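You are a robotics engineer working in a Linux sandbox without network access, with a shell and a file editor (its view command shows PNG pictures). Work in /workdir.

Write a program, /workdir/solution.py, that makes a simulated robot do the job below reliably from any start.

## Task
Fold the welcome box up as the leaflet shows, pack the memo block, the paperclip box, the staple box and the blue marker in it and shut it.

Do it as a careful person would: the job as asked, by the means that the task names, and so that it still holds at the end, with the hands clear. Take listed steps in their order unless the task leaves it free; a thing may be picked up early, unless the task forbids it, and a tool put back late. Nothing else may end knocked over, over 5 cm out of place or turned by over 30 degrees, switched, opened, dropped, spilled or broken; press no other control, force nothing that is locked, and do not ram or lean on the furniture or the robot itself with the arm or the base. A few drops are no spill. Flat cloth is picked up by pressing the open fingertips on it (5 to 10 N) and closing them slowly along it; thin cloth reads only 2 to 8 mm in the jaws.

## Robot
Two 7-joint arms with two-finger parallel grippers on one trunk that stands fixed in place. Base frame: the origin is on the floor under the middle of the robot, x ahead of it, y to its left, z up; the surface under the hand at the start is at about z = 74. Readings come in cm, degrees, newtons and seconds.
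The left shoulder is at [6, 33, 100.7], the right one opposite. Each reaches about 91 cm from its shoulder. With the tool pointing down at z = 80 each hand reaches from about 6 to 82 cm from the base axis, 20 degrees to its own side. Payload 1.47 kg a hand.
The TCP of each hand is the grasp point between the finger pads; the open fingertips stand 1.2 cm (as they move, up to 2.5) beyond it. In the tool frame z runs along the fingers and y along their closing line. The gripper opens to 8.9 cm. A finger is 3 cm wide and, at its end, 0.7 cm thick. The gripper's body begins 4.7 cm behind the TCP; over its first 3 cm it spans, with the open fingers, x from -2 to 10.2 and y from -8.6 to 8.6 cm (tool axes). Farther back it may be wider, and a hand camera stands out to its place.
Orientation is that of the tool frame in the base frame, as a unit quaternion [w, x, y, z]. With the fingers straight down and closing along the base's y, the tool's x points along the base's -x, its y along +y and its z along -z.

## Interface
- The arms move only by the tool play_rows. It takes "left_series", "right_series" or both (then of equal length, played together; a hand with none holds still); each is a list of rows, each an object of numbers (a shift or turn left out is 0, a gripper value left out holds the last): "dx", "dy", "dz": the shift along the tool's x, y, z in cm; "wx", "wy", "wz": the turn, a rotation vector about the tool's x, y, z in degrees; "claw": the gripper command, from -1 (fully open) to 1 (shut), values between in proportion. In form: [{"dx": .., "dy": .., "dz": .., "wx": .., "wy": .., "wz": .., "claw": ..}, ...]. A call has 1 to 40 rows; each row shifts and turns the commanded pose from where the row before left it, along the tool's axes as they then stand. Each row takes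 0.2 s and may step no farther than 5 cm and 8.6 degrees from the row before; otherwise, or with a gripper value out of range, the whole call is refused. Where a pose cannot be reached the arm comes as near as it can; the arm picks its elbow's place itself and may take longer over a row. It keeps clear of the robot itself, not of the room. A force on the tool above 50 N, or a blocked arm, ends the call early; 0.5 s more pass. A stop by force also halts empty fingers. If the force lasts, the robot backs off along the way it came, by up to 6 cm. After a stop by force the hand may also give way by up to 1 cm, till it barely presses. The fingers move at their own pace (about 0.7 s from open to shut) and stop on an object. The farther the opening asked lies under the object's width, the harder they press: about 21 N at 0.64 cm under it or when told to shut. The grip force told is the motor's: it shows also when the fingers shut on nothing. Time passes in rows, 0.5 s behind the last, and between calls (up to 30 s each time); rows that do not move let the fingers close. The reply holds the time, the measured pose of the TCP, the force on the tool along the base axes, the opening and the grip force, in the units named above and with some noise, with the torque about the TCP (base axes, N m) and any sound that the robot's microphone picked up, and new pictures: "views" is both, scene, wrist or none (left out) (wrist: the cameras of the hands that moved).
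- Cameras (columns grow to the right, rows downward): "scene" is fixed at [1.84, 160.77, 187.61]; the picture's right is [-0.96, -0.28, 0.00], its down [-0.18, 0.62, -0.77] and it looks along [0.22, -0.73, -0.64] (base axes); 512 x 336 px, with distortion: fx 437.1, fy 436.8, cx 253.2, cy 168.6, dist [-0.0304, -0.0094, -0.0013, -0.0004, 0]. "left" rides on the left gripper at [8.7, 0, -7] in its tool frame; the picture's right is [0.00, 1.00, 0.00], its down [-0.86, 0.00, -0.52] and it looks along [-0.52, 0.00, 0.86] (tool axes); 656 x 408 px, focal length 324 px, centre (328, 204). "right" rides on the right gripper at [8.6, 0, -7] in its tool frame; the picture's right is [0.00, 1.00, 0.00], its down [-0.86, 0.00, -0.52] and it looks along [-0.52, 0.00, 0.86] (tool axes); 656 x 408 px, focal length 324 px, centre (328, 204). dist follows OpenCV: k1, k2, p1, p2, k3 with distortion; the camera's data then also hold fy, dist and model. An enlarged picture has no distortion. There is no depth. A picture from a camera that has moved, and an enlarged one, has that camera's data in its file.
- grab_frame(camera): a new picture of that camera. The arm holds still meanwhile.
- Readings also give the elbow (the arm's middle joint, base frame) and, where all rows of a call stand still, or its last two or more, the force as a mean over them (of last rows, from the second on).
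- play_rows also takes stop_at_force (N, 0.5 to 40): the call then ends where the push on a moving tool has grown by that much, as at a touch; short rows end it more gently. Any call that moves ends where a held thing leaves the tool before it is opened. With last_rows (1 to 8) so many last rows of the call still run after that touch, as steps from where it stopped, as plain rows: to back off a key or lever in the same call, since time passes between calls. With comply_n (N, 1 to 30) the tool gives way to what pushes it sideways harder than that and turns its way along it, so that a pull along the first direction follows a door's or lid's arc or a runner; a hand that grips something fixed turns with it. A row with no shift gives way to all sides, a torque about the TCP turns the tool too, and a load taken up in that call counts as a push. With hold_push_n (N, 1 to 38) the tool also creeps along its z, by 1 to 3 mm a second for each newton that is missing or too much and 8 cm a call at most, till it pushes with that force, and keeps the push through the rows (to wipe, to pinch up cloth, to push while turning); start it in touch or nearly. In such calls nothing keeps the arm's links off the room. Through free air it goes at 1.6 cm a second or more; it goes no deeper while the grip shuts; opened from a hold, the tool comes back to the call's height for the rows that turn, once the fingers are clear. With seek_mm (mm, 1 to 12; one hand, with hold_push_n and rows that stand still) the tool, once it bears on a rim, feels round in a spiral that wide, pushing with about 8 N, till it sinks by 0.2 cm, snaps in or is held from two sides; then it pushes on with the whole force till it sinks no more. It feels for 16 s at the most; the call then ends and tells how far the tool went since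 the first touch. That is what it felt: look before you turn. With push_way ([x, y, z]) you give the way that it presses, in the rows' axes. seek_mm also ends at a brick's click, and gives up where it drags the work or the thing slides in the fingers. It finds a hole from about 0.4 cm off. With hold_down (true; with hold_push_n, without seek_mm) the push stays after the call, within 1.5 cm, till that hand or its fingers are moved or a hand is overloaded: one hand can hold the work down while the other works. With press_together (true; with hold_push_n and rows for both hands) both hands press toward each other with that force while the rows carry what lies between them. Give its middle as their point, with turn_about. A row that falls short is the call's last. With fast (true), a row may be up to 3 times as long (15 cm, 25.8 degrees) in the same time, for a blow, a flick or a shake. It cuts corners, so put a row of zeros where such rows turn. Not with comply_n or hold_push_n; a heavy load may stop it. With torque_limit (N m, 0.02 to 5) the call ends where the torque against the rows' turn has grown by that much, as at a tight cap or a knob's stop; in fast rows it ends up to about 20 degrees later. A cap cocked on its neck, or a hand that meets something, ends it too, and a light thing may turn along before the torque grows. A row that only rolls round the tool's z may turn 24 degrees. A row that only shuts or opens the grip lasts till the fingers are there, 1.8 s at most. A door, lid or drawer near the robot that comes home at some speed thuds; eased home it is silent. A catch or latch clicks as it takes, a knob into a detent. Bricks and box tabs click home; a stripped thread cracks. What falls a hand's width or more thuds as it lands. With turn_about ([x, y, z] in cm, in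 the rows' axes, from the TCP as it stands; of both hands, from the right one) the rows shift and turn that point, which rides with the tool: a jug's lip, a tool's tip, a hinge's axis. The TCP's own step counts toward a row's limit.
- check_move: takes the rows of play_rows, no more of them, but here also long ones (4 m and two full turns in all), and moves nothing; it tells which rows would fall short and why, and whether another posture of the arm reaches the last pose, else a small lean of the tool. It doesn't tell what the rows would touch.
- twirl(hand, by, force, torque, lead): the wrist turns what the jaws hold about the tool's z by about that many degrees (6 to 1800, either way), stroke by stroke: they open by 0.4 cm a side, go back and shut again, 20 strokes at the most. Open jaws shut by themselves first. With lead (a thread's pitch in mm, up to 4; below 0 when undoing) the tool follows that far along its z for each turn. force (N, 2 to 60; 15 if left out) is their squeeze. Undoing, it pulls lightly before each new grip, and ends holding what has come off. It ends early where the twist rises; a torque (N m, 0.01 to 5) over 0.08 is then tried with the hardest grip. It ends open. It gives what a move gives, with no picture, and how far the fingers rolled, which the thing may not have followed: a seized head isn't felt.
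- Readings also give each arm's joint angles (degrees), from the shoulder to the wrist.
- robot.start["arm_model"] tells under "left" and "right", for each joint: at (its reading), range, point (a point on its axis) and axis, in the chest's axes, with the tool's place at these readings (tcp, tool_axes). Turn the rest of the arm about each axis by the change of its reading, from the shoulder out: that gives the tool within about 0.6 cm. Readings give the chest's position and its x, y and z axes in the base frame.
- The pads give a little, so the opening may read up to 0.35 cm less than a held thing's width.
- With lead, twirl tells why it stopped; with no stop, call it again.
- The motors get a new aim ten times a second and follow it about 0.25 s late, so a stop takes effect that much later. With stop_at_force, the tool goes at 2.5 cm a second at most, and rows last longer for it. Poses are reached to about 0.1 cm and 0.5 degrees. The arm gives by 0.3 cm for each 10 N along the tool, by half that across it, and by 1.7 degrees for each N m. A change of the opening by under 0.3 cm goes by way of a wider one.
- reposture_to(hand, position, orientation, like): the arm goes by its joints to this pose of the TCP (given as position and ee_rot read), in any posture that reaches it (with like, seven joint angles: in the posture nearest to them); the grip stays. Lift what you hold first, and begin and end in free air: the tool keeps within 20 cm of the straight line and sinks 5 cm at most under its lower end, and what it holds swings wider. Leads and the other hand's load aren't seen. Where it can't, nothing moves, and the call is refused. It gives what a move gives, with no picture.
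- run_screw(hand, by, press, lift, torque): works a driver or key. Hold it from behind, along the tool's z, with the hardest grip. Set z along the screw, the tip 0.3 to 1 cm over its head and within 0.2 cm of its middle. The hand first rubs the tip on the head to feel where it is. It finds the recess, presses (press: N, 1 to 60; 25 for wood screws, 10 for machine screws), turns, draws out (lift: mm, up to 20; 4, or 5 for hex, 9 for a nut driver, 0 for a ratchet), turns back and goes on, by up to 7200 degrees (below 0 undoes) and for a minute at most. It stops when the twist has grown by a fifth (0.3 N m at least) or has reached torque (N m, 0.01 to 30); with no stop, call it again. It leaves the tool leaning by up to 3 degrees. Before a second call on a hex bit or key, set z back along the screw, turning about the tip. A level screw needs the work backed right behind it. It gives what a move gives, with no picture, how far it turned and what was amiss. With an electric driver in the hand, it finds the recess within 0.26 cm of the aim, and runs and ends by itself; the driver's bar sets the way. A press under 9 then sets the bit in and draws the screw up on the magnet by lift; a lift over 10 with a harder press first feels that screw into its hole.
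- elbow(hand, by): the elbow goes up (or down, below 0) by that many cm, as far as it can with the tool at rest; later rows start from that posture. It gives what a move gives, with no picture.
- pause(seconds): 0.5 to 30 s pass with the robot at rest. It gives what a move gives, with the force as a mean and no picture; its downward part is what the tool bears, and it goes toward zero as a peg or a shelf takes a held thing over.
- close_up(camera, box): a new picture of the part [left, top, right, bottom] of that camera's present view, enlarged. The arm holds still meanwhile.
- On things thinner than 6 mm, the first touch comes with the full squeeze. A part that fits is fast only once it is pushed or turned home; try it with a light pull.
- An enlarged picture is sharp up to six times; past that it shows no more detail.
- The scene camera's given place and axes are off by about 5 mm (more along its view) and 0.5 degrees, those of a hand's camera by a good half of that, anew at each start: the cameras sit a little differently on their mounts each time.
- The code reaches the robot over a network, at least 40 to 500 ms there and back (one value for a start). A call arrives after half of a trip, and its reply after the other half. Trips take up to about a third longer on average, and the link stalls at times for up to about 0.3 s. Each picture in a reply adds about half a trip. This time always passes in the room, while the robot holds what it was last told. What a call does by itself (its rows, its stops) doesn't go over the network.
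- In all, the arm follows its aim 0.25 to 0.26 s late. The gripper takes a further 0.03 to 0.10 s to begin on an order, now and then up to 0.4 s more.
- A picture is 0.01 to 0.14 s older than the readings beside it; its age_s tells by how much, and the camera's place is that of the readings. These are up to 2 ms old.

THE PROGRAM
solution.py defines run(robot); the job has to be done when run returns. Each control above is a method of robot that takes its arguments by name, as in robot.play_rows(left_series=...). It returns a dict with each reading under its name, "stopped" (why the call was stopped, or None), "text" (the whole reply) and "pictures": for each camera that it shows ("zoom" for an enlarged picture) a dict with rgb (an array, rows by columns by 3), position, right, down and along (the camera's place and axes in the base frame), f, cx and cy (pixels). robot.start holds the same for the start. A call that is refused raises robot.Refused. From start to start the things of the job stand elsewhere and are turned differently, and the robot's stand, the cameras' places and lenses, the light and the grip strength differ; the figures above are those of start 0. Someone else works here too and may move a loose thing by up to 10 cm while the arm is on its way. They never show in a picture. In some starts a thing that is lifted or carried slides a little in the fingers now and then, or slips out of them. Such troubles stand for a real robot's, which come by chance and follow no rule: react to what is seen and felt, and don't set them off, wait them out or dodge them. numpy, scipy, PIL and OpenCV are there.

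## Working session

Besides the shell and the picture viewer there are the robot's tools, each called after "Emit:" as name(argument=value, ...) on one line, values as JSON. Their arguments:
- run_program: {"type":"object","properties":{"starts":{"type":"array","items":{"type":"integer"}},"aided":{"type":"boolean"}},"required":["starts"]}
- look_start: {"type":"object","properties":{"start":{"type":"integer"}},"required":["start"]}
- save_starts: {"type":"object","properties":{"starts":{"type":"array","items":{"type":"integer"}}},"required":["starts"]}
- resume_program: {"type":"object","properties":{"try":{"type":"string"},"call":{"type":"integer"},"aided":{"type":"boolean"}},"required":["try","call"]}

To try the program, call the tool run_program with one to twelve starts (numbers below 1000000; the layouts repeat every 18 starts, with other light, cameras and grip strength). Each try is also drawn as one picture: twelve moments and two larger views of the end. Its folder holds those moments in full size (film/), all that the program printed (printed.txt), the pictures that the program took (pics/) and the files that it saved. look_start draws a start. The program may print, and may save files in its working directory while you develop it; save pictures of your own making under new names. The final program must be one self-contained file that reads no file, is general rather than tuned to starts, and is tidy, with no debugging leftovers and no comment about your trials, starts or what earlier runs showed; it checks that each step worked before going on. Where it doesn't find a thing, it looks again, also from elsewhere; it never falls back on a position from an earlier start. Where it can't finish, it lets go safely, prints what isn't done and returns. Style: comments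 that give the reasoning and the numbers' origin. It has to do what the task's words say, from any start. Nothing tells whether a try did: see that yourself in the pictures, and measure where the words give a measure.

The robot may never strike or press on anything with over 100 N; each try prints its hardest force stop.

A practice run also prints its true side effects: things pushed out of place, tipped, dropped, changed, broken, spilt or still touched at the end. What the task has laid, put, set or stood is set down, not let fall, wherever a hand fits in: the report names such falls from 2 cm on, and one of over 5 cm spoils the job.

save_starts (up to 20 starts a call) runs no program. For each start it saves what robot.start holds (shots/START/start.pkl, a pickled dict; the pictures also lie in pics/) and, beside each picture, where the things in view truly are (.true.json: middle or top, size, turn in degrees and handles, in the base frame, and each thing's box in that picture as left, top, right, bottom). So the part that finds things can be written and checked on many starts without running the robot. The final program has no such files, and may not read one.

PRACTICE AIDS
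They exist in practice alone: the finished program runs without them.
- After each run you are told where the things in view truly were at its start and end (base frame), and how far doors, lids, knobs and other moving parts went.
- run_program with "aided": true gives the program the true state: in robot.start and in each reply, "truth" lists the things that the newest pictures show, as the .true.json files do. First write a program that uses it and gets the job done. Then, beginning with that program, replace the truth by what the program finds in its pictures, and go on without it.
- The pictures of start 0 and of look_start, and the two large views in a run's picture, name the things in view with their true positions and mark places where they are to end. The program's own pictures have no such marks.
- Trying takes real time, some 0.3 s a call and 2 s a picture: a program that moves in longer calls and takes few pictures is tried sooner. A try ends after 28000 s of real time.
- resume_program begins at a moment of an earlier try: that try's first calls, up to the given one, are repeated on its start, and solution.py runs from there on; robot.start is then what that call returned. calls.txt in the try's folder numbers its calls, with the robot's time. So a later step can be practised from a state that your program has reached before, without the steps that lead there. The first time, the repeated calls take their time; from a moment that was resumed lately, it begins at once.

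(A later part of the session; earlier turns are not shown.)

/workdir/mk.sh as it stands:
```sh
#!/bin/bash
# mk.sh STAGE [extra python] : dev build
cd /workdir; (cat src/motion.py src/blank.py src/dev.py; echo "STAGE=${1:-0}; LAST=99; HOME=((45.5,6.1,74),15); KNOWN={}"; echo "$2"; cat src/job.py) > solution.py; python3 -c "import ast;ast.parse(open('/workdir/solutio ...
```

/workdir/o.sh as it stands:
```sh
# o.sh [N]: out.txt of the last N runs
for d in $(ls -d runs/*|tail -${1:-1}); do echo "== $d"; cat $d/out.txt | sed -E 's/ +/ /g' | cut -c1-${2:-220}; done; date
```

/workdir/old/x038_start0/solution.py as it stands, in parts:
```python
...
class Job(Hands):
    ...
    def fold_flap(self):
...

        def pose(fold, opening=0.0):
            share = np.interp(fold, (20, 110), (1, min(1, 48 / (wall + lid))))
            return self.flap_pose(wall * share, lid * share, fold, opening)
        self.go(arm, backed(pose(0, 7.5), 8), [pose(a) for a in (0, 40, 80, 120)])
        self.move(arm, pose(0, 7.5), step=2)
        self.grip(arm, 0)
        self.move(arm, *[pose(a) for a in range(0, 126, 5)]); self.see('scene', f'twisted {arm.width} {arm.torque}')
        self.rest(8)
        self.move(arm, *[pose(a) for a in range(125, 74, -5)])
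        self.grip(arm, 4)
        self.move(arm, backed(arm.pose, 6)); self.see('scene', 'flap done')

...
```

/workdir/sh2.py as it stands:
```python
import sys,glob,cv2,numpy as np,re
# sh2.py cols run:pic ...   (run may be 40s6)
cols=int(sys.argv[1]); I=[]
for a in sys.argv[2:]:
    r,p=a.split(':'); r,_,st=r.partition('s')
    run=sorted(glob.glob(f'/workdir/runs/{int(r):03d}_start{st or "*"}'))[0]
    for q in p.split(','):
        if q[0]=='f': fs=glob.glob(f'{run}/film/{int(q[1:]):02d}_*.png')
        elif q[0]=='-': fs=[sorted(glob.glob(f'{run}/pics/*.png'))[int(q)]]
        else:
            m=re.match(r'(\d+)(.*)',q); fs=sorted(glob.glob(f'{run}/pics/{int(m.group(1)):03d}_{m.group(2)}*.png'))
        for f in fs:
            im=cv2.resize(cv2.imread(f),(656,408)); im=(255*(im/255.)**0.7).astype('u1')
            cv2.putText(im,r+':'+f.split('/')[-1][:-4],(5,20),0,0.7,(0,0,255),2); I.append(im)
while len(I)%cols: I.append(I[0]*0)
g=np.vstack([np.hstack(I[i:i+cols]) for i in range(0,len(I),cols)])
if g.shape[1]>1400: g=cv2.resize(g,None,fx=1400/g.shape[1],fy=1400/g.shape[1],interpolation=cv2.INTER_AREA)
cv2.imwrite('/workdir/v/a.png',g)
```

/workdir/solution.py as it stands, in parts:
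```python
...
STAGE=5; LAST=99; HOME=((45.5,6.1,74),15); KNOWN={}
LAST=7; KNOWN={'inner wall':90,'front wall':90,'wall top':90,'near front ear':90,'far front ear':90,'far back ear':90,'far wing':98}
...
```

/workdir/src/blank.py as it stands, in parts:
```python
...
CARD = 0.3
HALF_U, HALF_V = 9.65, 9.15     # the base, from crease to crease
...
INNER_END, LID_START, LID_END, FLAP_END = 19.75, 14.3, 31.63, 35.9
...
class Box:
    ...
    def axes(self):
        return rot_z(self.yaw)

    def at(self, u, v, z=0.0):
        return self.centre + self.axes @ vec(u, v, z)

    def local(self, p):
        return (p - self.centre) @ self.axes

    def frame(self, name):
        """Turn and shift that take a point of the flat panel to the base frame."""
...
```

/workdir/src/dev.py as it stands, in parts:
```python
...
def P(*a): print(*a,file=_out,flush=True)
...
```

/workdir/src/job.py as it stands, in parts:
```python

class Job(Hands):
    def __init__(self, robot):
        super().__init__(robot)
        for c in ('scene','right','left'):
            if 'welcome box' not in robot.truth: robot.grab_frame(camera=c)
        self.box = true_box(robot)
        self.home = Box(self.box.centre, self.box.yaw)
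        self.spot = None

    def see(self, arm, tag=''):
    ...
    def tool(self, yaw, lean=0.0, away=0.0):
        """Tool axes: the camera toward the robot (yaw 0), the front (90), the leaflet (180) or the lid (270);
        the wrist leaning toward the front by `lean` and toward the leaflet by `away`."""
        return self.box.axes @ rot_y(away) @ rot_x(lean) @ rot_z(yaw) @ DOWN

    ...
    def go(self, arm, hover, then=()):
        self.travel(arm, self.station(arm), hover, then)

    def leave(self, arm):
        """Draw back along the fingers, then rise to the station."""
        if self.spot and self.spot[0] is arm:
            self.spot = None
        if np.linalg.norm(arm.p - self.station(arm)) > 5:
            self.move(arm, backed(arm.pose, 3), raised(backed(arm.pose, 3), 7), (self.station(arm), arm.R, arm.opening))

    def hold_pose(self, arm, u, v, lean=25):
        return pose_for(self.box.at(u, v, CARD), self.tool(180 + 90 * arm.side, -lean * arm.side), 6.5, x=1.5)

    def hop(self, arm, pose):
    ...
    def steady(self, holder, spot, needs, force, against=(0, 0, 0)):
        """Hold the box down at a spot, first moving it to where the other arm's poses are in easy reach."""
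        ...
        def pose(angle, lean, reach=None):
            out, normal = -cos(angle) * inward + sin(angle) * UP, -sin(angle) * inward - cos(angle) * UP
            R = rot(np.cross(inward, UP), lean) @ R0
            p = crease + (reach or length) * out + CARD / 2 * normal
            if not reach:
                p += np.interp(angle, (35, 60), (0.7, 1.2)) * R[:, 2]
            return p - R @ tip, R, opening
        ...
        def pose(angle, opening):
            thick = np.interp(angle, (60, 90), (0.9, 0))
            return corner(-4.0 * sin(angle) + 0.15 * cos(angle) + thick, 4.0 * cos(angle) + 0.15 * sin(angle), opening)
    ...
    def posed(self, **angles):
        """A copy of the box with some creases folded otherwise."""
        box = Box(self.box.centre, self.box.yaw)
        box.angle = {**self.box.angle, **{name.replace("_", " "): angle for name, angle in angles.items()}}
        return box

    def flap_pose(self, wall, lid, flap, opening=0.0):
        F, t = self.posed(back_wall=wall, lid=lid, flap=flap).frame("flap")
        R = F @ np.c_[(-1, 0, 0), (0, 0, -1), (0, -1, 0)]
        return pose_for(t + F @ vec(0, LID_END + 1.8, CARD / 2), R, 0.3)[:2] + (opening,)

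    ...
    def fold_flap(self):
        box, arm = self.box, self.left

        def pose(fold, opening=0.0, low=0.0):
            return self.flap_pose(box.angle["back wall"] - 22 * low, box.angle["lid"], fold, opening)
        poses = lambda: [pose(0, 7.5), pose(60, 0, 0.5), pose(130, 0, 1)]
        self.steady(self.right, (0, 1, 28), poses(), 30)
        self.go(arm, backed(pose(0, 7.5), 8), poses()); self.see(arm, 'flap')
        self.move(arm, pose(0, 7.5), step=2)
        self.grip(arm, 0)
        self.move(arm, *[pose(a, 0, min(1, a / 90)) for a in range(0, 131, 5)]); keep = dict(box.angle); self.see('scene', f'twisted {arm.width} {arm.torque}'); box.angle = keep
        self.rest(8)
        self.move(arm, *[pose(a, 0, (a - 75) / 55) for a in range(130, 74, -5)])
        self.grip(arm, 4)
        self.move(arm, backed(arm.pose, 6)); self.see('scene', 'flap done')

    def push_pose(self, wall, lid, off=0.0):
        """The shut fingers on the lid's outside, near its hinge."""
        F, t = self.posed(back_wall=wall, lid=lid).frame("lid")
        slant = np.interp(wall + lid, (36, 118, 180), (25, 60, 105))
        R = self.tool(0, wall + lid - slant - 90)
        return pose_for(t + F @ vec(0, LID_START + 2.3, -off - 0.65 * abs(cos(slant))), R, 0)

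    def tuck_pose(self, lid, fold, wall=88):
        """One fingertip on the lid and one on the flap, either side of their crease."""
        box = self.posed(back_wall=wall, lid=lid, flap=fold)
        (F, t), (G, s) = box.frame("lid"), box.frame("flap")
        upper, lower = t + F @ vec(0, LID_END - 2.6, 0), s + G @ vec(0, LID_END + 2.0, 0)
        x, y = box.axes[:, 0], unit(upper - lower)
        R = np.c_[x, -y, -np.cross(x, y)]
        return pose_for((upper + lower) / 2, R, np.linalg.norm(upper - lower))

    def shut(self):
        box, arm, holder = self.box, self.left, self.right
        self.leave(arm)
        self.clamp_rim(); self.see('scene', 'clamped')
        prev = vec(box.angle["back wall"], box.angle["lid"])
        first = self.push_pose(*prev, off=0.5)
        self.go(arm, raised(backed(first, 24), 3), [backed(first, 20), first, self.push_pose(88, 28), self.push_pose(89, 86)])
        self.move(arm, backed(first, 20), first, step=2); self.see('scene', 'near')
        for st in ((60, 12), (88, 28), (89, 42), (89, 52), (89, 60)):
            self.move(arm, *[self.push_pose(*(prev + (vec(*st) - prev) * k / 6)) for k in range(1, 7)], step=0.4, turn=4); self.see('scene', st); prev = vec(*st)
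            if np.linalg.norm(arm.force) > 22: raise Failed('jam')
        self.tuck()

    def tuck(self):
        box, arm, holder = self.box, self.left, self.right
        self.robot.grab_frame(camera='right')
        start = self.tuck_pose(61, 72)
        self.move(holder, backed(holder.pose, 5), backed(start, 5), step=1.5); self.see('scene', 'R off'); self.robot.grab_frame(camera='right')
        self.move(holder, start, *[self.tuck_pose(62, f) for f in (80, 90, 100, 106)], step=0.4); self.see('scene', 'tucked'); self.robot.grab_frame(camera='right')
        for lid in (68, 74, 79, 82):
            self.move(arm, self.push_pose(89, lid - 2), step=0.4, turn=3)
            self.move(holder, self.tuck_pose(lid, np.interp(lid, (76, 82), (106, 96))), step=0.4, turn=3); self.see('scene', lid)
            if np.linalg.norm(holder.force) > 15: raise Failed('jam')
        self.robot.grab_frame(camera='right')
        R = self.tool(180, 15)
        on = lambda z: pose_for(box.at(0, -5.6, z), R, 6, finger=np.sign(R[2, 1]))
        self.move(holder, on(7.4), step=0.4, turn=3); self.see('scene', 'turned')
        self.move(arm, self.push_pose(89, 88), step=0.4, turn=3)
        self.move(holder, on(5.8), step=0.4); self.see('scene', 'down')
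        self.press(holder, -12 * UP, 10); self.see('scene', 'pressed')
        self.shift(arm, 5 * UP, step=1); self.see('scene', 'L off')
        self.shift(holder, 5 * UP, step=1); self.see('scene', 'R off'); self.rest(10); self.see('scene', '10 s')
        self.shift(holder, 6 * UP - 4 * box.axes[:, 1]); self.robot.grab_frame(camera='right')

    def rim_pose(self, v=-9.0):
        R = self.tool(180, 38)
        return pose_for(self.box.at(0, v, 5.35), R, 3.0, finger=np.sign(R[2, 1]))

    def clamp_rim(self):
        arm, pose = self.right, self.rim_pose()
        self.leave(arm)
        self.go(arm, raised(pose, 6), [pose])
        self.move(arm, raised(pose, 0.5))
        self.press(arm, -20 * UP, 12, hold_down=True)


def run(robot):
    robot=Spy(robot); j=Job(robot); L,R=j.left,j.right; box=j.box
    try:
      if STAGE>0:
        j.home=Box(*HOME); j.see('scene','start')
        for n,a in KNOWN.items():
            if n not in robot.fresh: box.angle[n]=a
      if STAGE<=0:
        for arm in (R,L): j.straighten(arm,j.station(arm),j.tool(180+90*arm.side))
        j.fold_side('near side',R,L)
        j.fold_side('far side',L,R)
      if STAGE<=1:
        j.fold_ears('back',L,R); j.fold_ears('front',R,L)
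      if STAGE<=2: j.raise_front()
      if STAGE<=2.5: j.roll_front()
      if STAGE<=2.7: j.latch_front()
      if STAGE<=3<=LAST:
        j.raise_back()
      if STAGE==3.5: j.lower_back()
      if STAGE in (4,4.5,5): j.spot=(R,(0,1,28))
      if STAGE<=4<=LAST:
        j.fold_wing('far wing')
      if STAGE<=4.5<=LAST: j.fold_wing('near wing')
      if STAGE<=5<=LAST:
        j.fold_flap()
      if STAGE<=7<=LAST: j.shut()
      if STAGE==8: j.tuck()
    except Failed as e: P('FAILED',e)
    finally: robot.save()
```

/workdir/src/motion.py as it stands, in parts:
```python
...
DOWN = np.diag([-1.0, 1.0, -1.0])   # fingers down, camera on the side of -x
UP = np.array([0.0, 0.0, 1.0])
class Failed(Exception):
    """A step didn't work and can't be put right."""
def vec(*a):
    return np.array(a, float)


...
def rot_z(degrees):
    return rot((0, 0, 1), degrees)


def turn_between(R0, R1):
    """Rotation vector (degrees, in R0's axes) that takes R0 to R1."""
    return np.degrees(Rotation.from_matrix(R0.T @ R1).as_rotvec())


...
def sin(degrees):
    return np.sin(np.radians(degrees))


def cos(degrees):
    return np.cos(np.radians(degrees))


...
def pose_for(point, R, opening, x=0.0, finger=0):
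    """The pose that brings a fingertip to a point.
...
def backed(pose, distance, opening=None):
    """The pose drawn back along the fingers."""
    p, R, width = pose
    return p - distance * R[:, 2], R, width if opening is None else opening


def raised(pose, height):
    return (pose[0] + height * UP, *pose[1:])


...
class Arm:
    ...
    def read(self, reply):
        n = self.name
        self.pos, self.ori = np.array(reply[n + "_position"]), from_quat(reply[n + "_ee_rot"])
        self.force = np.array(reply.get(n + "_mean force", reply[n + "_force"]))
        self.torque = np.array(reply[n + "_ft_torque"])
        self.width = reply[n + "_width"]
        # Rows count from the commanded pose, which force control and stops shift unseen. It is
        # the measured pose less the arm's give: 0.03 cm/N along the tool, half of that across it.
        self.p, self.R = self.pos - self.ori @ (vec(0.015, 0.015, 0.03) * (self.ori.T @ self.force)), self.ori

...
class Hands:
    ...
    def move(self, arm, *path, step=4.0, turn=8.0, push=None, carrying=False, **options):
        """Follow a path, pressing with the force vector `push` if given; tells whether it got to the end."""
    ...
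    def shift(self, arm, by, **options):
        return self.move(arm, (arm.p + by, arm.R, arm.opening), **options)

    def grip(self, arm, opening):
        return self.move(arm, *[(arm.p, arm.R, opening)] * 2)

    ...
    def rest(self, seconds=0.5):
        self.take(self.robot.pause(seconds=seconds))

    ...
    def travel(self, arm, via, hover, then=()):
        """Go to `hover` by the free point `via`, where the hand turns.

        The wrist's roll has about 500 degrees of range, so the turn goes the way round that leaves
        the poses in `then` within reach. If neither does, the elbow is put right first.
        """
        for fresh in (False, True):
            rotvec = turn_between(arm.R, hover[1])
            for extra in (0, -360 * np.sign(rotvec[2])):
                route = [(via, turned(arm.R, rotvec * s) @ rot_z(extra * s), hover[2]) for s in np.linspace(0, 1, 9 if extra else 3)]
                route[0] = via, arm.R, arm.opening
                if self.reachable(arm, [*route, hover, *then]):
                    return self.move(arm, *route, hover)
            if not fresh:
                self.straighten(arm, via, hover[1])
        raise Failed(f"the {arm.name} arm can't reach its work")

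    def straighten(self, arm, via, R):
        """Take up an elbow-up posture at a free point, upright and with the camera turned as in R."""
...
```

```bash
cd /workdir; cat > items.py <<'E'
import json,glob,numpy as np
def truth(i):
    T={}
    for f in glob.glob(f'shots/{i}/pics/*.true.json'):
        d=json.load(open(f)); d=d if isinstance(d,list) else d.get('things',d.get('truth'))
        for t in d: T[t['name']]=t
    return T
N=['memo block','paperclip box','staple box','blue marker']
def rect(t,n=40):
    a=np.radians(t['yaw']); X=np.array([np.cos(a),np.sin(a)]); Y=np.array([-X[1],X[0]]); s=np.array(t['size'][:2])/2; c=np.array(t['centre'][:2])
    k=np.linspace(-1,1,n)[:,None]
    return c,X,Y,s,np.vstack([c+k*s[0]*X+e*s[1]*Y for e in(-1,1)]+[c+k*s[1]*Y+e*s[0]*X for e in(-1,1)])
if __name__=='__main__':
  for i in range(18):
    T=truth(i); o=[]
    if i==0: print([ (n,T[n]) for n in N+['stationery tray'] if n in T], list(T))
    for n in N:
        if n not in T: o.append('   ?   '); continue
        c,X,Y,s,_=rect(T[n]); P=np.vstack([rect(T[m],200)[4] for m in N+['stationery tray'] if m!=n and m in T])-c
        g=[]
        for A,B,h in ((X,Y,s[0]),(Y,X,s[1])):
            m=abs(P@B)<1.7; g.append((h,(abs(P[m]@A)-h).min() if m.any() else 9))
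        g.sort(); o.append('%4.1f/%4.1f'%(g[0][1],g[1][1]))
    t=T.get('stationery tray'); print(i,' | '.join(o),t and (t['centre'],t['yaw']),[ (np.round(T[n]['centre'][:2]).tolist(),round(T[n]['yaw'])) for n in N if n in T])
E
python3 items.py | cut -c1-1500
```

```text
[('memo block', {'name': 'memo block', 'centre': [45.4, -11.5, 75.3], 'size': [5.1, 7.6, 1.8], 'yaw': -31.0, 'tilt': 0, 'foot_top_z': [74.4, 76.2], 'box': [0, 115, 74, 181]}), ('paperclip box', {'name': 'paperclip box', 'centre': [39.4, -3.8, 75.4], 'size': [4.0, 6.0, 2.0], 'yaw': -115.0, 'tilt': 0, 'foot_top_z': [74.4, 76.4], 'box': [50, 67, 100, 133]}), ('staple box', {'name': 'staple box', 'centre': [36.1, -10.7, 75.3], 'size': [3.6, 6.6, 1.8], 'yaw': -122.0, 'tilt': 0, 'foot_top_z': [74.4, 76.2], 'box': [0, 36, 29, 106]}), ('blue marker', {'name': 'blue marker', 'centre': [53.2, -15.4, 75.3], 'size': [1.8, 1.8, 12.6], 'yaw': 153.0, 'tilt': 90, 'foot_top_z': [74.2, 76.4], 'box': [7, 189, 84, 225]})] ['welcome box', 'memo block', 'welcome box inside', 'paperclip box', 'staple box', 'blue marker', 'green plug', 'black plug', 'blue marker cap', 'welcome box front wall', 'welcome box wall top', 'welcome box left side', 'welcome box left front ear', 'welcome box inner wall', 'welcome box right side', 'welcome box back wall']
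0  4.7/ 9.0 |  3.6/ 3.4 |  3.7/ 2.5 |  5.1/ 9.0 None [([45.0, -12.0], -31), ([39.0, -4.0], -115), ([36.0, -11.0], -122), ([53.0, -15.0], 153)]
1  4.1/ 4.6 |  2.6/ 2.4 |  2.9/ 2.5 |  3.8/ 7.1 ([54.5, -18.8, 74.7], -106.0) [([55.0, -19.0], -18), ([47.0, -13.0], -102), ([46.0, -20.0], -109), ([64.0, -21.0], 166)]
2  3.8/ 4.6 |  2.7/ 2.3 |  2.8/ 2.5 |  3.7/ 7.1 ([44.4, -14.7, 74.7], -115.0) [([45.0, -15.0], -27), ([38.0, -8.0], -111), ([36.0, -15.0], -118), ([53.0, -18.0], 158)]
3  4.5/ 9.0 |  3.6/ 3.4 |  3.6/ 2.5 |  5.2/ 9.0 None [([46.0, -31.0], -114), ([53.0, -24.0], 162), ([46.0, -22.0], 155), ([44.0, -40.0], 71)]
4  4.6/ 4.6 |  2.6/ 2.4 |  2.8/ 2.5 |  3.7/ 7.2 ([57.8, -16.0, 74.7], -170.0) [([58.0, -16.0], -82), ([60.0, -7.0], -166), ([53.0, -9.0], -173), ([60.0, -25.0], 102)]
5  3.8/ 9.0 |  3.6/ 3.4 |  3.7/ 2.5 |  5.2/ 9.0 None [([49.0, -20.0], -11), ([40.0, -15.0], -95), ([40.0, -22.0], -102), ([58.0, -21.0], 174)]
6  4.0/ 4.6 |  2.6/ 2.4 |  2.8/ 2.5 |  3.7/ 7.1 ([51.7, -33.9, 74.7], -171.0) [([52.0, -34.0], -83), ([54.0, -25.0], -167), ([47.0, -27.0], -174), ([54.0, -43.0], 102)]
7  4.7/ 4.6 |  2.6/ 2.3 |  2.8/ 2.5 |  3.8/ 7.2 ([43.9, -32.3, 74.7], -140.0) [([44.0, -33.0], -52), ([41.0, -23.0], -136), ([36.0, -29.0], -143), ([50.0, -39.0], 132)]
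8  3.6/ 4.6 |  2.6/ 2.3 |  2.8/ 2.4 |  3.9/ 7.0 ([34.8, -21.1, 74.7], 144.0) [([35.0, -22.0], -128), ([43.0, -16.0], 148), ([36.0, -12.0], 141), ([30.0, -29.0], 57)]
9  5.2/ 9.0 |  3.7/ 3.4 |  3.7/ 2.5 |  5.1/ 9.0 None [([42.0, -28.0], 38), ([33.0, -31.0], -46), ([38.0, -36.0], -53), ([49.0, -22.0], -138)]
10  4.4/ 9.0 |  3.6/ 3.4 |  3.6/ 2.5 |  5.2/ 9.0 None [([54.0, -23.0], 159), ([61.0, -29.0], 75), ([64.0, -22.0], 68), ([46.0, -20.0], -17)]
11  4.4/ 4.6 |  2.5/ 2.4 |  2.9/ 2.5 |  3.8/ 7.1 ([34.5, -22.1, 74.7], -18.0) [([35.0, -22.0], 70), ([28.0, -29.0], -14), ([36.0, -31.0], -21), ([37.0, -13.0], -106)]
12  3.9/ 4.6 |  2.6/ 2.3 |  2.7/ 2.5 |  3.8/ 7.1 ([57.8, -14.9, 74.7], 100.0) [([57.0, -15.0], -172), ([67.0, -17.0], 104), ([65.0, -10.0], 97), ([49.0, -17.0], 13)]
13  3.7/ 4.6 |  2.6/ 2.3 |  2.9/ 2.5 |  3.8/ 7.0 ([55.1, -32.7, 74.7], 92.0) [([55.0, -33.0], -180), ([64.0, -36.0], 96), ([63.0, -29.0], 89), ([46.0, -34.0], 5)]
14  4.7/ 9.0 |  3.7/ 3.3 |  3.7/ 2.5 |  5.2/ 9.0 None [([45.0, -32.0], 103), ([43.0, -41.0], 19), ([51.0, -39.0], 12), ([42.0, -23.0], -73)]
15  5.3/ 4.6 |  2.6/ 2.4 |  2.8/ 2.5 |  3.8/ 7.2 ([61.0, -22.8, 74.7], -133.0) [([61.0, -23.0], -45), ([57.0, -14.0], -129), ([52.0, -20.0], -136), ([68.0, -29.0], 139)]
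16  5.2/ 4.6 |  2.6/ 2.4 |  2.8/ 2.5 |  3.8/ 7.2 ([44.7, -19.3, 74.7], 174.0) [([45.0, -20.0], -98), ([49.0, -11.0], 178), ([42.0, -11.0], 171), ([44.0, -28.0], 86)]
17  4.8/ 4.6 |  2.6/ 2.3 |  2.8/ 2.5 |  3.8/ 7.1 ([48.3, -12.0, 74.7], 100.0) [([48.0, -12.0], -172), ([57.0, -14.0], 104), ([56.0, -7.0], 97), ([39.0, -14.0], 13)]
```

```bash
cd /workdir; python3 - <<'E'
s=open('src/job.py').read()
s=s.replace('''        return pose_for(self.box.at(u, v, CARD), self.tool(180 + 90 * arm.side, -lean * arm.side), 6.5, x=1.5)
''','''        R = self.tool(180 + 90 * arm.side, -lean * arm.side)
        if abs(v) > HALF_V:
            return pose_for(self.box.at(u, v, RIM), R, 6.5)
        return pose_for(self.box.at(u, v, CARD), R, 6.5, x=1.5)
''')
s=s.replace("\nclass Job(Hands):","""
RIM = 5.35
ON_RIM = (0, -9.3, 30)
# name: size (across, along, high), place in the box (u, v), long side along u, gripped across
ITEMS = {"memo block": ((5.1, 7.6, 1.8), (0, -1.6), False, True), "paperclip box": ((4.0, 6.0, 2.0), (-5.3, -2.0), False, False),
         "staple box": ((3.6, 6.6, 1.8), (5.1, -1.8), False, False), "blue marker": ((1.8, 12.6, 1.8), (0, 5.2), True, True)}

class Job(Hands):""")
a=s.index("        def pose(fold, opening=0.0, low=0.0):"); b=s.index("        self.grip(arm, 4)\n        self.move(arm, backed(arm.pose, 6)); self.see('scene', 'flap done')")
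s=s[:a]+'''        def pose(fold, opening=0.0):
            return self.flap_pose(box.angle["back wall"], box.angle["lid"], fold, opening)
        poses = lambda: [pose(0, 7.5), pose(60), pose(128)]
        self.steady(self.right, ON_RIM, poses(), 20)
        self.go(arm, backed(pose(0, 7.5), 8), poses()); self.see(arm, 'flap')
        self.move(arm, pose(0, 7.5), step=2)
        self.grip(arm, 0)
        self.move(arm, *[pose(a) for a in range(0, 129, 4)]); keep = dict(box.angle); self.see('scene', f'twisted {arm.width} {arm.torque}'); box.angle = keep
        self.rest(8)
        self.move(arm, *[pose(a) for a in range(128, 74, -4)])
'''+s[b:]
a=s.index("    def rim_pose(self"); b=s.index("def run(robot)")
s=s[:a]+'''    # ------------------------------------------------------------ packing

    def upright(self, arm, heading):
        """Fingers down and closing along a heading, whichever way round is the smaller turn."""
        return min((rot_z(heading + side) @ DOWN for side in (-90, 90)), key=lambda R: np.linalg.norm(turn_between(arm.R, R)))

    def pack(self, name):
        box, arm = self.box, self.right
        size, spot, along_u, across = ITEMS[name]
        span = size[0] if across else size[1]
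        t = self.robot.truth[name]
        R = self.upright(arm, t['yaw'] + (0 if across else 90))
        depth = 0.35
        grasp = pose_for(vec(*t['centre'][:2], t['centre'][2] - size[2] / 2 + depth), R, span)[0], R, span + 1.3
        self.travel(arm, grasp[0] + 18 * UP, raised(grasp, 8), [grasp]); self.see(arm, name)
        self.move(arm, grasp, step=2)
        self.grip(arm, 0); P('  width', arm.width)
        R = self.upright(arm, box.yaw + (90 if along_u == across else 0))
        place = pose_for(box.at(*spot, CARD + depth), R, span)[0], R, 0
        self.shift(arm, 7 * UP, carrying=True)
        self.travel(arm, arm.p, raised(place, 7), [place])
        self.move(arm, raised(place, 0.8), carrying=True)
        self.move(arm, raised(place, -0.3), step=0.15, stop_at_force=3, carrying=True); P('  set', box.local(arm.pos), box.local(place[0]), arm.force)
        self.grip(arm, span + 0.8)
        self.shift(arm, 10 * UP); self.see(arm, 'packed'); P('  at', box.local(vec(*self.robot.truth[name]['centre'])))


'''+s[b:]
s=s.replace('''        self.clamp_rim(); self.see('scene', 'clamped')
''','''        self.steady(holder, ON_RIM, [], 20); self.see('scene', 'clamped')
''')
s=s.replace('''        self.go(arm, raised(backed(first, 24), 3), [backed(first, 20), first, self.push_pose(88, 28), self.push_pose(89, 86)])
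''','''        self.go(arm, raised(backed(first, 21), 20), [backed(first, 20), first, self.push_pose(88, 28), self.push_pose(89, 86)])
''')
s=s.replace("self.move(holder, backed(holder.pose, 5), backed(start, 5), step=1.5);","clear = backed(holder.pose, 3)[0] - 5 * box.axes[:, 1] + 3 * UP\n        self.move(holder, backed(holder.pose, 3), (clear, self.tool(180, 30), start[2]), (backed(start, 5)[0] - 5 * box.axes[:, 1], self.tool(180, 15), start[2]), backed(start, 4));")
s=s.replace("      if STAGE<=7<=LAST: j.shut()\n","      if STAGE<=6<=LAST:\n        j.leave(L); j.leave(R)\n        for n in ITEMS: j.pack(n)\n      if STAGE<=7<=LAST: j.shut()\n")
open('src/job.py','w').write(s)
E
./mk.sh 5 "LAST=7; KNOWN={'inner wall':90,'front wall':90,'wall top':90,'near front ear':90,'far front ear':90,'far back ear':90,'far wing':98}"
```

```text
(no output)
```

Emit:
resume_program(try="043_start6", call=262, aided=true)

```text
start 6: the program ran to its end; ended at 716 s after 103 calls; force stops 1, the hardest at 50 N; side effects: pack front is still touched; pack roll is still touched; picture: runs/046_start6/film.png
truly, at the start (base frame, cm): welcome box middle [45.5, 6.1, 74.1], turned 15.0 degrees; memo block middle [51.8, -34.4, 75.3], turned -83.0 degrees; welcome box inside top [45.5, 6.2, 74.3], turned 15.0 degrees; paperclip box middle [54.1, -24.9, 75.4], turned -167.0 degrees; staple box middle [46.7, -26.6, 75.3], turned -174.0 degrees; blue marker middle [53.6, -43.0, 75.3], turned 102.0 degrees; blue marker cap middle [48.9, -43.9, 75.3], turned 102.0 degrees; welcome box front wall middle [48.6, -5.3, 74.1], turned to -0.0 degrees (shut 90.0, open 0.0); welcome box wall top middle [49.3, -8.0, 74.1], turned to -0.0 degrees (shut 90.0,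 open 0.0); welcome box inner wall middle [50.0, -10.8, 74.1], turned to -0.0 degrees (shut 90.0, open 0.0); welcome box left front ear middle [36.8, -8.4, 74.1], turned to -0.0 degrees (shut 90.0, open 0.0); welcome box left side middle [33.7, 2.9, 74.1], turned to 0.0 degrees (shut 90.0, open 0.0); welcome box right front ear middle [60.4, -2.1, 74.1], turned to -0.0 degrees (shut 90.0, open 0.0); stationery tray middle [51.7, -33.9, 74.7], turned -171.0 degrees; blue plug middle [58.3, -52.8, 74.6], turned 0.0 degrees; welcome box right side middle [57.3, 9.2, 74.1], turned to 0.0 degrees (shut 90.0, open 0.0)
truly, at the end (base frame, cm): welcome box middle [44.4, 11.3, 74.1], turned -6.0 degrees; memo block middle [44.3, 9.6, 75.2], turned -6.0 degrees; welcome box inside top [44.4, 11.5, 74.3], turned -6.0 degrees; paperclip box middle [39.1, 9.9, 75.3], turned 174.0 degrees; staple box middle [49.4, 9.1, 75.2], turned 174.0 degrees; blue marker middle [44.9, 16.5, 75.2], turned 84.0 degrees; welcome box wall top middle [43.5, 2.5, 79.3], turned to 89.9 degrees (shut 90.0, open 0.0); welcome box front wall middle [43.4, 2.2, 76.7], turned to 89.5 degrees (shut 90.0, open 0.0); welcome box inner wall middle [43.5, 2.9, 76.7], turned to 89.3 degrees (shut 90.0, open 0.0); welcome box lid middle [46.7, 31.9, 81.5], turned to -1.2 degrees (shut 90.0, open 0.0); welcome box left front ear middle [36.8, 3.2, 76.7], turned to 89.6 degrees (shut 90.0, open 0.0); welcome box lid flap middle [47.4, 38.6, 88.1], turned to 74.6 degrees (shut 90.0, open 0.0); welcome box left lid wing middle [37.7, 32.2, 83.4], turned to 97.7 degrees (shut 90.0, open 0.0); welcome box right lid wing middle [55.4, 30.2, 83.4], turned to 99.1 degrees (shut 90.0, open 0.0); welcome box right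 side middle [54.0, 10.2, 76.7], turned to 90.0 degrees (shut 90.0, open 0.0); welcome box left side middle [34.8, 12.3, 76.7], turned to 89.8 degrees (shut 90.0, open 0.0)
truly, parts that move: welcome box front wall turns from 90 (shut) to 0 (open) degrees: -0 at the start, -0 to 90.5 on the way, 89.5 at the end; welcome box wall top turns from 90 (shut) to 0 (open) degrees: -0 at the start, -0 to 90.6 on the way, 89.9 at the end; welcome box inner wall turns from 90 (shut) to 0 (open) degrees: -0 at the start, -0 to 89.3 on the way, 89.3 at the end; welcome box left front ear turns from 90 (shut) to 0 (open) degrees: -0 at the start, -0 to 90 on the way, 89.6 at the end; welcome box left side turns from 90 (shut) to 0 (open) degrees: 0 at the start, 0 to 89.9 on the way, 89.8 at the end; welcome box right front ear turns from 90 (shut) to 0 (open) degrees: -0 at the start, -0 to -0 on the way, -0 at the end; welcome box right side turns from 90 (shut) to 0 (open) degrees: 0 at the start, 0 to 90 on the way, 90 at the end; welcome box back wall turns from 90 (shut) to 0 (open) degrees: 34 at the start, 33.2 to 34 on the way, 33.2 at the end
```

```bash
cd /workdir; sh o.sh | sed -E 's/(IW|NS|FS|FW|WT|NBE|FBE|NFE|FFE)=(8[89]|9[01]) //g'
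```

```text
== runs/046_start6
1 start BW=34 nwing=98 box[44.7, 11.1, 74.1],-6.0,0 l [-16.49 30.56 15.34] F[-0. 1. -1.] r [0.07 1.3 2.56] F[ 1. -0. 30.]
 place [ 0. 0. 0. 42.33 53.23 0. ]
 ! 2 stopped in row 3 (right hand): the held thing left the tool; the commanded pose is now the measured one
 ! 8 stopped in row 3 (right hand): the held thing left the tool; the commanded pose is now the measured one
14 flap lid=-2 box[44.4, 11.1, 74.1],-6.0,0 l [ 0.08 37.96 19.71] F[0. 1. 0.]
18 twisted 0.28 [-0.08 -0.01 -0.02] flap=127 lid=1 nwing=98 fwing=99 box[44.4, 11.2, 74.1],-6.0,0 l [ 0.05 23.87 13.7 ] F[-1. 1. 1.] r [ 0.38 -10.52 6.74] F[-1. -2. 19.]
23 flap done flap=75 lid=-1 fwing=99 nwing=98 box[44.4, 11.3, 74.1],-6.0,0 l [ 0.07 24.81 22.02] F[0. 0. 0.] r [ 0.4 -10.62 6.62] F[-1. -2. 20.]
 ! 25 stopped in row 3 (right hand): the held thing left the tool; the commanded pose is now the measured one
29 memo block flap=75 nwing=98 lid=-1 fwing=99 box[44.4, 11.3, 74.1],-6.0,0 r [ 12.22 -44.52 11.03] F[ 1. -0. 1.]
 width 5.06
 set [ 0.05 -1.71 3.31] [-0. -1.6 2.93] [-0.2 -0.5 -0.7]
39 packed BW=33 flap=75 box[44.4, 11.3, 74.1],-6.0,0 r [ 0.05 -1.58 13.35] F[-0. -1. 1.]
 at [ 0.08 -1.7 1.2 ]
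42 paperclip box flap=75 nwing=98 lid=-1 fwing=99 box[44.4, 11.3, 74.1],-6.0,0 r [ 13.3 -34.98 11. ] F[-0. 0. -0.]
 width 6.01
 check 5 right hand would fall short: row 4, 5 (row 4: joint 7 at its end (1 is at the shoulder); short by 14.1 cm and 1.0 degrees; another posture of the arm reaches the last pos
 set [-5.17 -1.96 2.71] [-5.3 -2. 2.77] [ 0. 0.2 -0.2]
54 packed BW=33 flap=75 box[44.4, 11.3, 74.1],-6.0,0 r [-5.19 -1.9 12.61] F[-0. -1. 0.]
 at [-5.12 -1.95 1.3 ]
57 staple box flap=75 nwing=98 lid=-1 fwing=99 box[44.4, 11.3, 74.1],-6.0,0 r [ 6.29 -37.35 11.04] F[0. 0. 0.]
 width 6.62
 set [ 5.12 -1.67 2.44] [ 5.1 -1.8 2.63] [-0.1 -0.1 -1.4]
67 packed BW=33 flap=75 box[44.4, 11.3, 74.1],-6.0,0 r [ 4.96 -1.72 12.3 ] F[-1. -0. -0.]
 at [ 5.2 -1.67 1.2 ]
70 blue marker flap=75 nwing=98 lid=-1 box[44.4, 11.3, 74.1],-6.0,0 r [ 15.16 -52.85 11.58] F[-0. -1. 1.]
 width 1.69
 check 5 right hand would fall short: row 4, 5 (row 4: joint 1 at its end (1 is at the shoulder); short by 5.7 cm and 0.0 degrees; another posture of the arm reaches the last pose
 check 11 right hand would fall short: row 2, 3, 4, 5, 6, 10, 11 (row 2: joint 7 at its end (1 is at the shoulder); short by 0.0 cm and 22.0 degrees; another posture of the arm rea
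 check 5 right hand would fall short: row 4, 5 (row 4: joint 7 at its end (1 is at the shoulder); short by 19.8 cm and 0.0 degrees; another posture of the arm reaches the last pos
 set [0.01 5.19 3.09] [0. 5.2 3.19] [-0.2 0. 0.3]
86 packed BW=33 lid=-1 box[44.4, 11.3, 74.1],-6.0,0 r [-0.12 5.1 12.87] F[-0. 0. -0.]
 at [-0.05 5.22 1.2 ]
 check 5 right hand would fall short: row 4, 5 (row 4: joint 2, 7 at its end (1 is at the shoulder); short by 20.1 cm and 0.0 degrees; another posture of the arm reaches the last 
96 clamped flap=75 box[44.4, 11.3, 74.1],-6.0,0 l [-2.02 21.95 34.9 ] F[-0. 0. -0.] r [ 0.08 -10.43 6.83] F[-1. -1. 18.]
 check 8 left hand would fall short: row 5, 6 (row 5: joint 2, 7 at its end (1 is at the shoulder); short by 6.9 cm and 0.0 degrees; another posture of the arm reaches the last po
 check 14 left hand would fall short: row 3, 4, 5, 6, 7, 11, 12 (row 3: the arm would meet the robot's body; short by 0.0 cm and 33.0 degrees; another posture of the arm reaches th
 ! 103 stopped in row 18 (left hand): the force on the tool passed its limit at 50 N (the readings are from after the stop); the commanded pose is now the me
FAILED the left arm was stopped
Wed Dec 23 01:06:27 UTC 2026
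```

```bash
cd /workdir; python3 - <<'E'
import pickle,numpy as np
log=pickle.load(open('runs/046_start6/log.pkl','rb'))
for e in log[95:]:
    r=e['r']; print(e['n'],e['name'],{k:(len(v) if 'series' in k else v) for k,v in e['kw'].items()},r.get('left_position'),r.get('left_joint angles'),r.get('left_elbow'),r.get('left_force'), r['text'][:300] if e['name']=='check_move' else '')
print(log[-1]['r']['text'][:900])
E
python3 sh2.py 2 46:f11,f12,-1,-2; ls runs/046_start6/film
```

```text
96 grab_frame {'camera': 'scene'} None None None None 
97 check_move {'left_series': 8} None None None None left hand would fall short: row 5, 6 (row 5: joint 2, 7 at its end (1 is at the shoulder); short by 6.9 cm and 0.0 degrees; another posture of the arm reaches the last pose)
98 check_move {'left_series': 14} None None None None left hand would fall short: row 3, 4, 5, 6, 7, 11, 12 (row 3: the arm would meet the robot's body; short by 0.0 cm and 33.0 degrees; another posture of the arm reaches the last pose)
99 play_rows {'left_series': 1} [44.66, 33.34, 109.03] [95.9, -46.4, -54.3, 112.0, -50.7, 109.1, -143.1] [12.35, 51.77, 123.29] [-0.3, -0.5, 0.7] 
100 reposture_to {'hand': 'left', 'position': [44.710582401151825, 33.38853862463732, 109.0], 'orientation': [-1.0701567043017195e-10, 0.05233595525811655, 0.9986295348061865, 5.6085679837800265e-12], 'like': [-0.5595368991679043, 0.0, 0.0, 115.0, 0.0, 65.0, 173.44046321383985]} [44.73, 33.34, 109.0] [-4.6, -17.6, 3.4, 114.8, 1.1, 82.7, 172.7] [1.71, 32.49, 130.25] [0.0, -0.5, 0.0] 
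101 check_move {'left_series': 8} None None None None every row is in reach
102 play_rows {'left_series': 18} [48.65, 50.4, 100.28] [-32.9, 45.3, -20.9, 74.0, 60.0, 136.5, 128.5] [25.74, 47.79, 117.83] [0.1, 0.0, 0.3] 
103 play_rows {'left_series': 21} [47.22, 39.12, 78.66] [-21.3, 54.6, -18.4, 95.7, 58.3, 112.2, 106.9] [30.15, 44.11, 113.53] [-1.2, -1.0, 1.0] 
t: 715.5
left_position: [47.22, 39.12, 78.66]
left_ee_rot: [-0.034, 0.039, 0.752, -0.657]
left_force: [-1.2, -1.0, 1.0]
left_ft_torque: [0.16, 0.02, 0.05]
left_width: 0.01
left_grip_force: 0.0
left_joint angles: [-21.3, 54.6, -18.4, 95.7, 58.3, 112.2, 106.9]
left_elbow: [30.15, 44.11, 113.53]
right_position: [43.45, 0.78, 80.88]
right_ee_rot: [0.201, -0.645, 0.716, 0.177]
right_force: [-0.6, -1.7, 3.5]
right_ft_torque: [0.01, 0.14, 0.08]
right_width: 6.45
right_grip_force: 0.9
right_joint angles: [-70.4, -56.3, 98.0, 131.6, 100.5, 70.8, 68.6]
right_elbow: [2.58, -7.6, 116.28]
left joints allow a turn about the tool's z of: [350.0, -70.0]
chest position: [0.02, 0.02, 100.71]
chest axes: [[1.0, -0.0001, 0.0], [0.0001, 1.0, -0.0001], [0.0, 0.0001, 1.0]]
stops so far: 1, the hardest at 50 N
stopped in row 18 (left hand): the force on the tool passed its limit at 50 N (the readings are from a
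00_519s.png
01_520s.png
02_520s.png
03_553s.png
04_553s.png
05_568s.png
06_568s.png
07_599s.png
08_631s.png
09_667s.png
10_699s.png
11_716s.png
```

View /workdir/v/a.png

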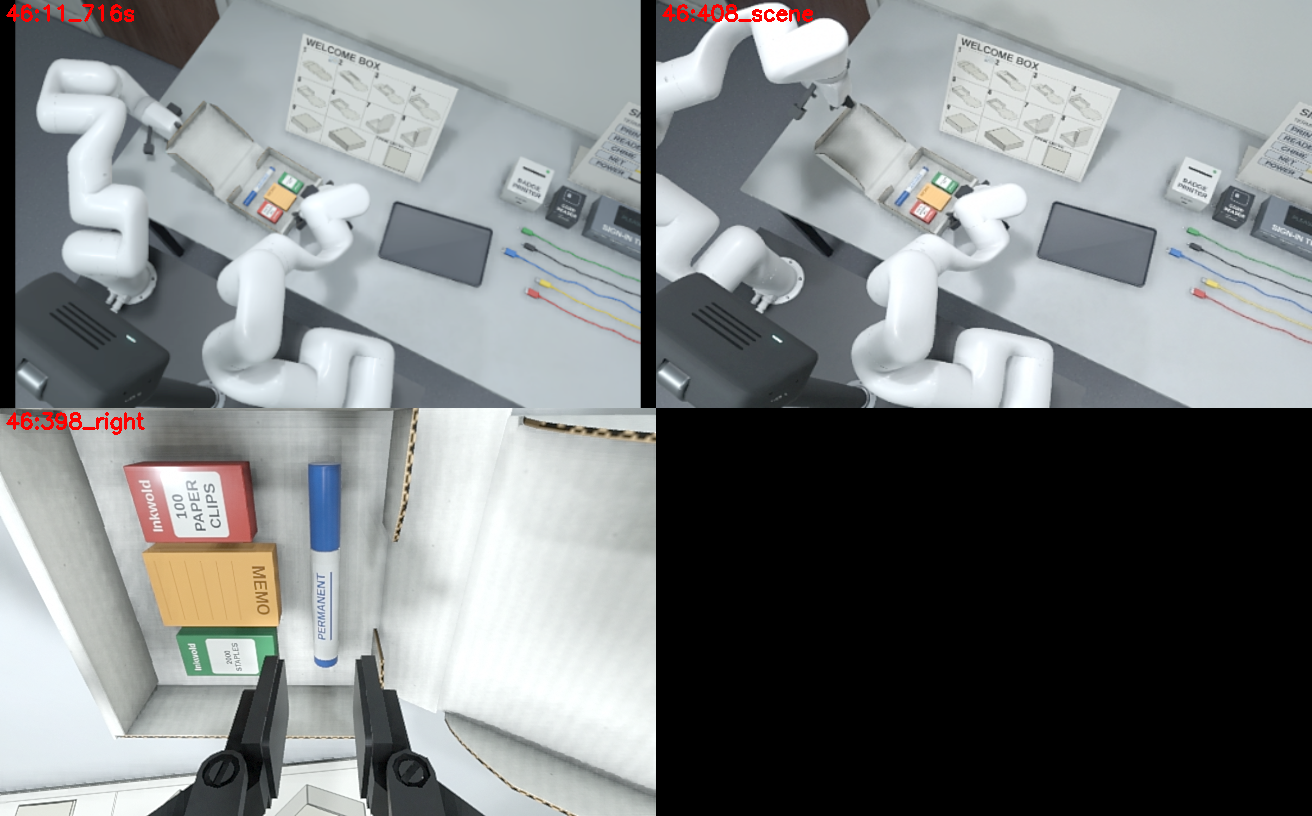

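```bash
cd /workdir; python3 - <<'E'
s=open('src/job.py').read()
a=s.index("    def push_pose(self"); b=s.index("    def tuck_pose(self")
s=s[:a]+'''    def push_pose(self, wall, lid, r=2.3, off=0.0):
        """The shut fingers on the lid's outside, r from its hinge."""
        F, t = self.posed(back_wall=wall, lid=lid).frame("lid")
        slant = np.interp(wall + lid, (40, 62, 118, 180), (25, 40, 60, 105))
        R = self.tool(180, wall + lid - slant - 90)
        return pose_for(t + F @ vec(0, LID_START + r, -off - 0.65 * abs(cos(slant))), R, 0)

'''+s[b:]
a=s.index("        first = self.push_pose(*prev, off=0.5)"); b=s.index("        self.tuck()\n")
s=s[:a]+'''        first = self.push_pose(*prev, 15.5, 2)
        self.go(arm, raised(backed(first, 7), 12), [backed(first, 7), self.push_pose(50, 12), self.push_pose(88, 28), self.push_pose(89, 86)])
        self.move(arm, backed(first, 7), first, step=2); self.see('scene', 'near')
        prev = vec(*prev, 15.5)
        for st in ((47, 17, 15.5), (52, 12, 2.3), (88, 28, 2.3), (89, 42, 2.3), (89, 52, 2.3), (89, 60, 2.3)):
            self.move(arm, *[self.push_pose(*(prev + (vec(*st) - prev) * k / 6)) for k in range(1, 7)], step=0.4 if prev[2] < 3 else 1, turn=4); self.see('scene', st); prev = vec(*st)
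            if np.linalg.norm(arm.force) > 22: raise Failed('jam')
'''+s[b:]
s=s.replace('''    def upright(self, arm, heading):
        """Fingers down and closing along a heading, whichever way round is the smaller turn."""
        return min((rot_z(heading + side) @ DOWN for side in (-90, 90)), key=lambda R: np.linalg.norm(turn_between(arm.R, R)))
''','''    def upright(self, arm, heading, point):
        """Fingers down and closing along a heading; the camera away from the shoulder, where the roll has room both ways."""
        return max((rot_z(heading + side) @ DOWN for side in (-90, 90)), key=lambda R: R[:, 0] @ (point - arm.shoulder))
''')
s=s.replace("(0 if across else 90))","(0 if across else 90), vec(*t['centre']))").replace("(90 if along_u == across else 0))","(90 if along_u == across else 0), box.centre)")
s=s.replace("R = F @ np.c_[(-1, 0, 0), (0, 0, -1), (0, -1, 0)]","R = F @ np.c_[(1, 0, 0), (0, 0, 1), (0, -1, 0)]")
open('src/job.py','w').write(s)
m=open('src/motion.py').read()
m=m.replace('''        self.width = reply[n + "_width"]
''','''        self.width, self.joints = reply[n + "_width"], reply[n + "_joint angles"]
''')
m=m.replace('''        for fresh in (False, True):
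            rotvec''','''        if abs(arm.joints[2]) > 65:
            P('   contorted', arm.joints); self.straighten(arm, via, hover[1])
        for fresh in (False, True):
            rotvec''')
open('src/motion.py','w').write(m)
E
python3 -c "
import pickle;s=pickle.load(open('shots/0/start.pkl','rb'));print(s['arm_model']['left']['range'],s['arm_model']['right']['range'])"
./mk.sh 7 "KNOWN={'inner wall':90,'front wall':90,'wall top':90,'near front ear':90,'far front ear':90,'far back ear':90,'far wing':98,'back wall':33,'lid':-1}"
```

```text
[[-175.0, 175.0], [-116.0, 118.0], [-175.0, 175.0], [-3.0, 181.0], [-175.0, 175.0], [-95.0, 178.0], [-175.0, 175.0]] [[-175.0, 175.0], [-116.0, 118.0], [-175.0, 175.0], [-3.0, 181.0], [-175.0, 175.0], [-95.0, 178.0], [-175.0, 175.0]]
```

Emit:
resume_program(try="046_start6", call=348, aided=true)

```text
start 6: the program ran to its end; ended at 751 s after 48 calls; force stops 0; side effects: pack lid is still touched; pack flap is still touched; picture: runs/047_start6/film.png
truly, at the start (base frame, cm): welcome box middle [45.5, 6.1, 74.1], turned 15.0 degrees; memo block middle [51.8, -34.4, 75.3], turned -83.0 degrees; welcome box inside top [45.5, 6.2, 74.3], turned 15.0 degrees; paperclip box middle [54.1, -24.9, 75.4], turned -167.0 degrees; staple box middle [46.7, -26.6, 75.3], turned -174.0 degrees; blue marker middle [53.6, -43.0, 75.3], turned 102.0 degrees; blue marker cap middle [48.9, -43.9, 75.3], turned 102.0 degrees; welcome box front wall middle [48.6, -5.3, 74.1], turned to -0.0 degrees (shut 90.0, open 0.0); welcome box wall top middle [49.3, -8.0, 74.1], turned to -0.0 degrees (shut 90.0, open 0.0); welcome box inner wall middle [50.0, -10.8, 74.1], turned to -0.0 degrees (shut 90.0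, open 0.0); welcome box left front ear middle [36.8, -8.4, 74.1], turned to -0.0 degrees (shut 90.0, open 0.0); welcome box left side middle [33.7, 2.9, 74.1], turned to 0.0 degrees (shut 90.0, open 0.0); welcome box right front ear middle [60.4, -2.1, 74.1], turned to -0.0 degrees (shut 90.0, open 0.0); stationery tray middle [51.7, -33.9, 74.7], turned -171.0 degrees; blue plug middle [58.3, -52.8, 74.6], turned 0.0 degrees; welcome box right side middle [57.3, 9.2, 74.1], turned to 0.0 degrees (shut 90.0, open 0.0)
truly, at the end (base frame, cm): welcome box middle [44.4, 11.4, 74.1], turned -6.0 degrees; welcome box inside top [44.4, 11.6, 74.3], turned -6.0 degrees; welcome box lid flap middle [43.6, 3.5, 81.5], turned to 87.8 degrees (shut 90.0, open 0.0); welcome box wall top middle [43.5, 2.7, 79.2], turned to 90.1 degrees (shut 90.0, open 0.0); welcome box back wall middle [45.4, 20.7, 76.7], turned to 86.5 degrees (shut 90.0, open 0.0); welcome box lid middle [44.5, 12.5, 81.4], turned to 79.2 degrees (shut 90.0, open 0.0); welcome box inner wall middle [43.5, 3.0, 76.7], turned to 89.1 degrees (shut 90.0, open 0.0); welcome box front wall middle [43.5, 2.3, 76.7], turned to 90.3 degrees (shut 90.0, open 0.0); welcome box right back ear middle [52.1, 19.5, 76.7], turned to 89.4 degrees (shut 90.0, open 0.0); welcome box left back ear middle [38.6, 20.9, 76.7], turned to 89.4 degrees (shut 90.0, open 0.0); welcome box right lid wing middle [53.3, 10.7, 79.6], turned to 99.0 degrees (shut 90.0, open 0.0); welcome box left lid wing middle [35.6, 12.6, 79.5], turned to 97.6 degrees (shut 90.0, open 0.0); welcome box right side middle [54.0, 10.4, 76.7], turned to 89.9 degrees (shut 90.0, open 0.0); welcome box left side middle [34.8, 12.4, 76.7], turned to 89.7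 degrees (shut 90.0, open 0.0); welcome box leaflet middle [74.7, -1.5, 87.3], turned -87.0 degrees; stationery tray middle [51.8, -33.9, 74.7], turned -171.0 degrees
truly, parts that move: welcome box front wall turns from 90 (shut) to 0 (open) degrees: -0 at the start, -0 to 90.5 on the way, 90.3 at the end; welcome box wall top turns from 90 (shut) to 0 (open) degrees: -0 at the start, -0 to 90.6 on the way, 90.1 at the end; welcome box inner wall turns from 90 (shut) to 0 (open) degrees: -0 at the start, -0 to 89.4 on the way, 89.1 at the end; welcome box left front ear turns from 90 (shut) to 0 (open) degrees: -0 at the start, -0 to 90 on the way, 90 at the end; welcome box left side turns from 90 (shut) to 0 (open) degrees: 0 at the start, 0 to 89.9 on the way, 89.7 at the end; welcome box right front ear turns from 90 (shut) to 0 (open) degrees: -0 at the start, -0 to -0 on the way, -0 at the end; welcome box right side turns from 90 (shut) to 0 (open) degrees: 0 at the start, 0 to 90 on the way, 89.9 at the end; welcome box back wall turns from 90 (shut) to 0 (open) degrees: 34 at the start, 31.9 to 90.7 on the way, 86.5 at the end
```

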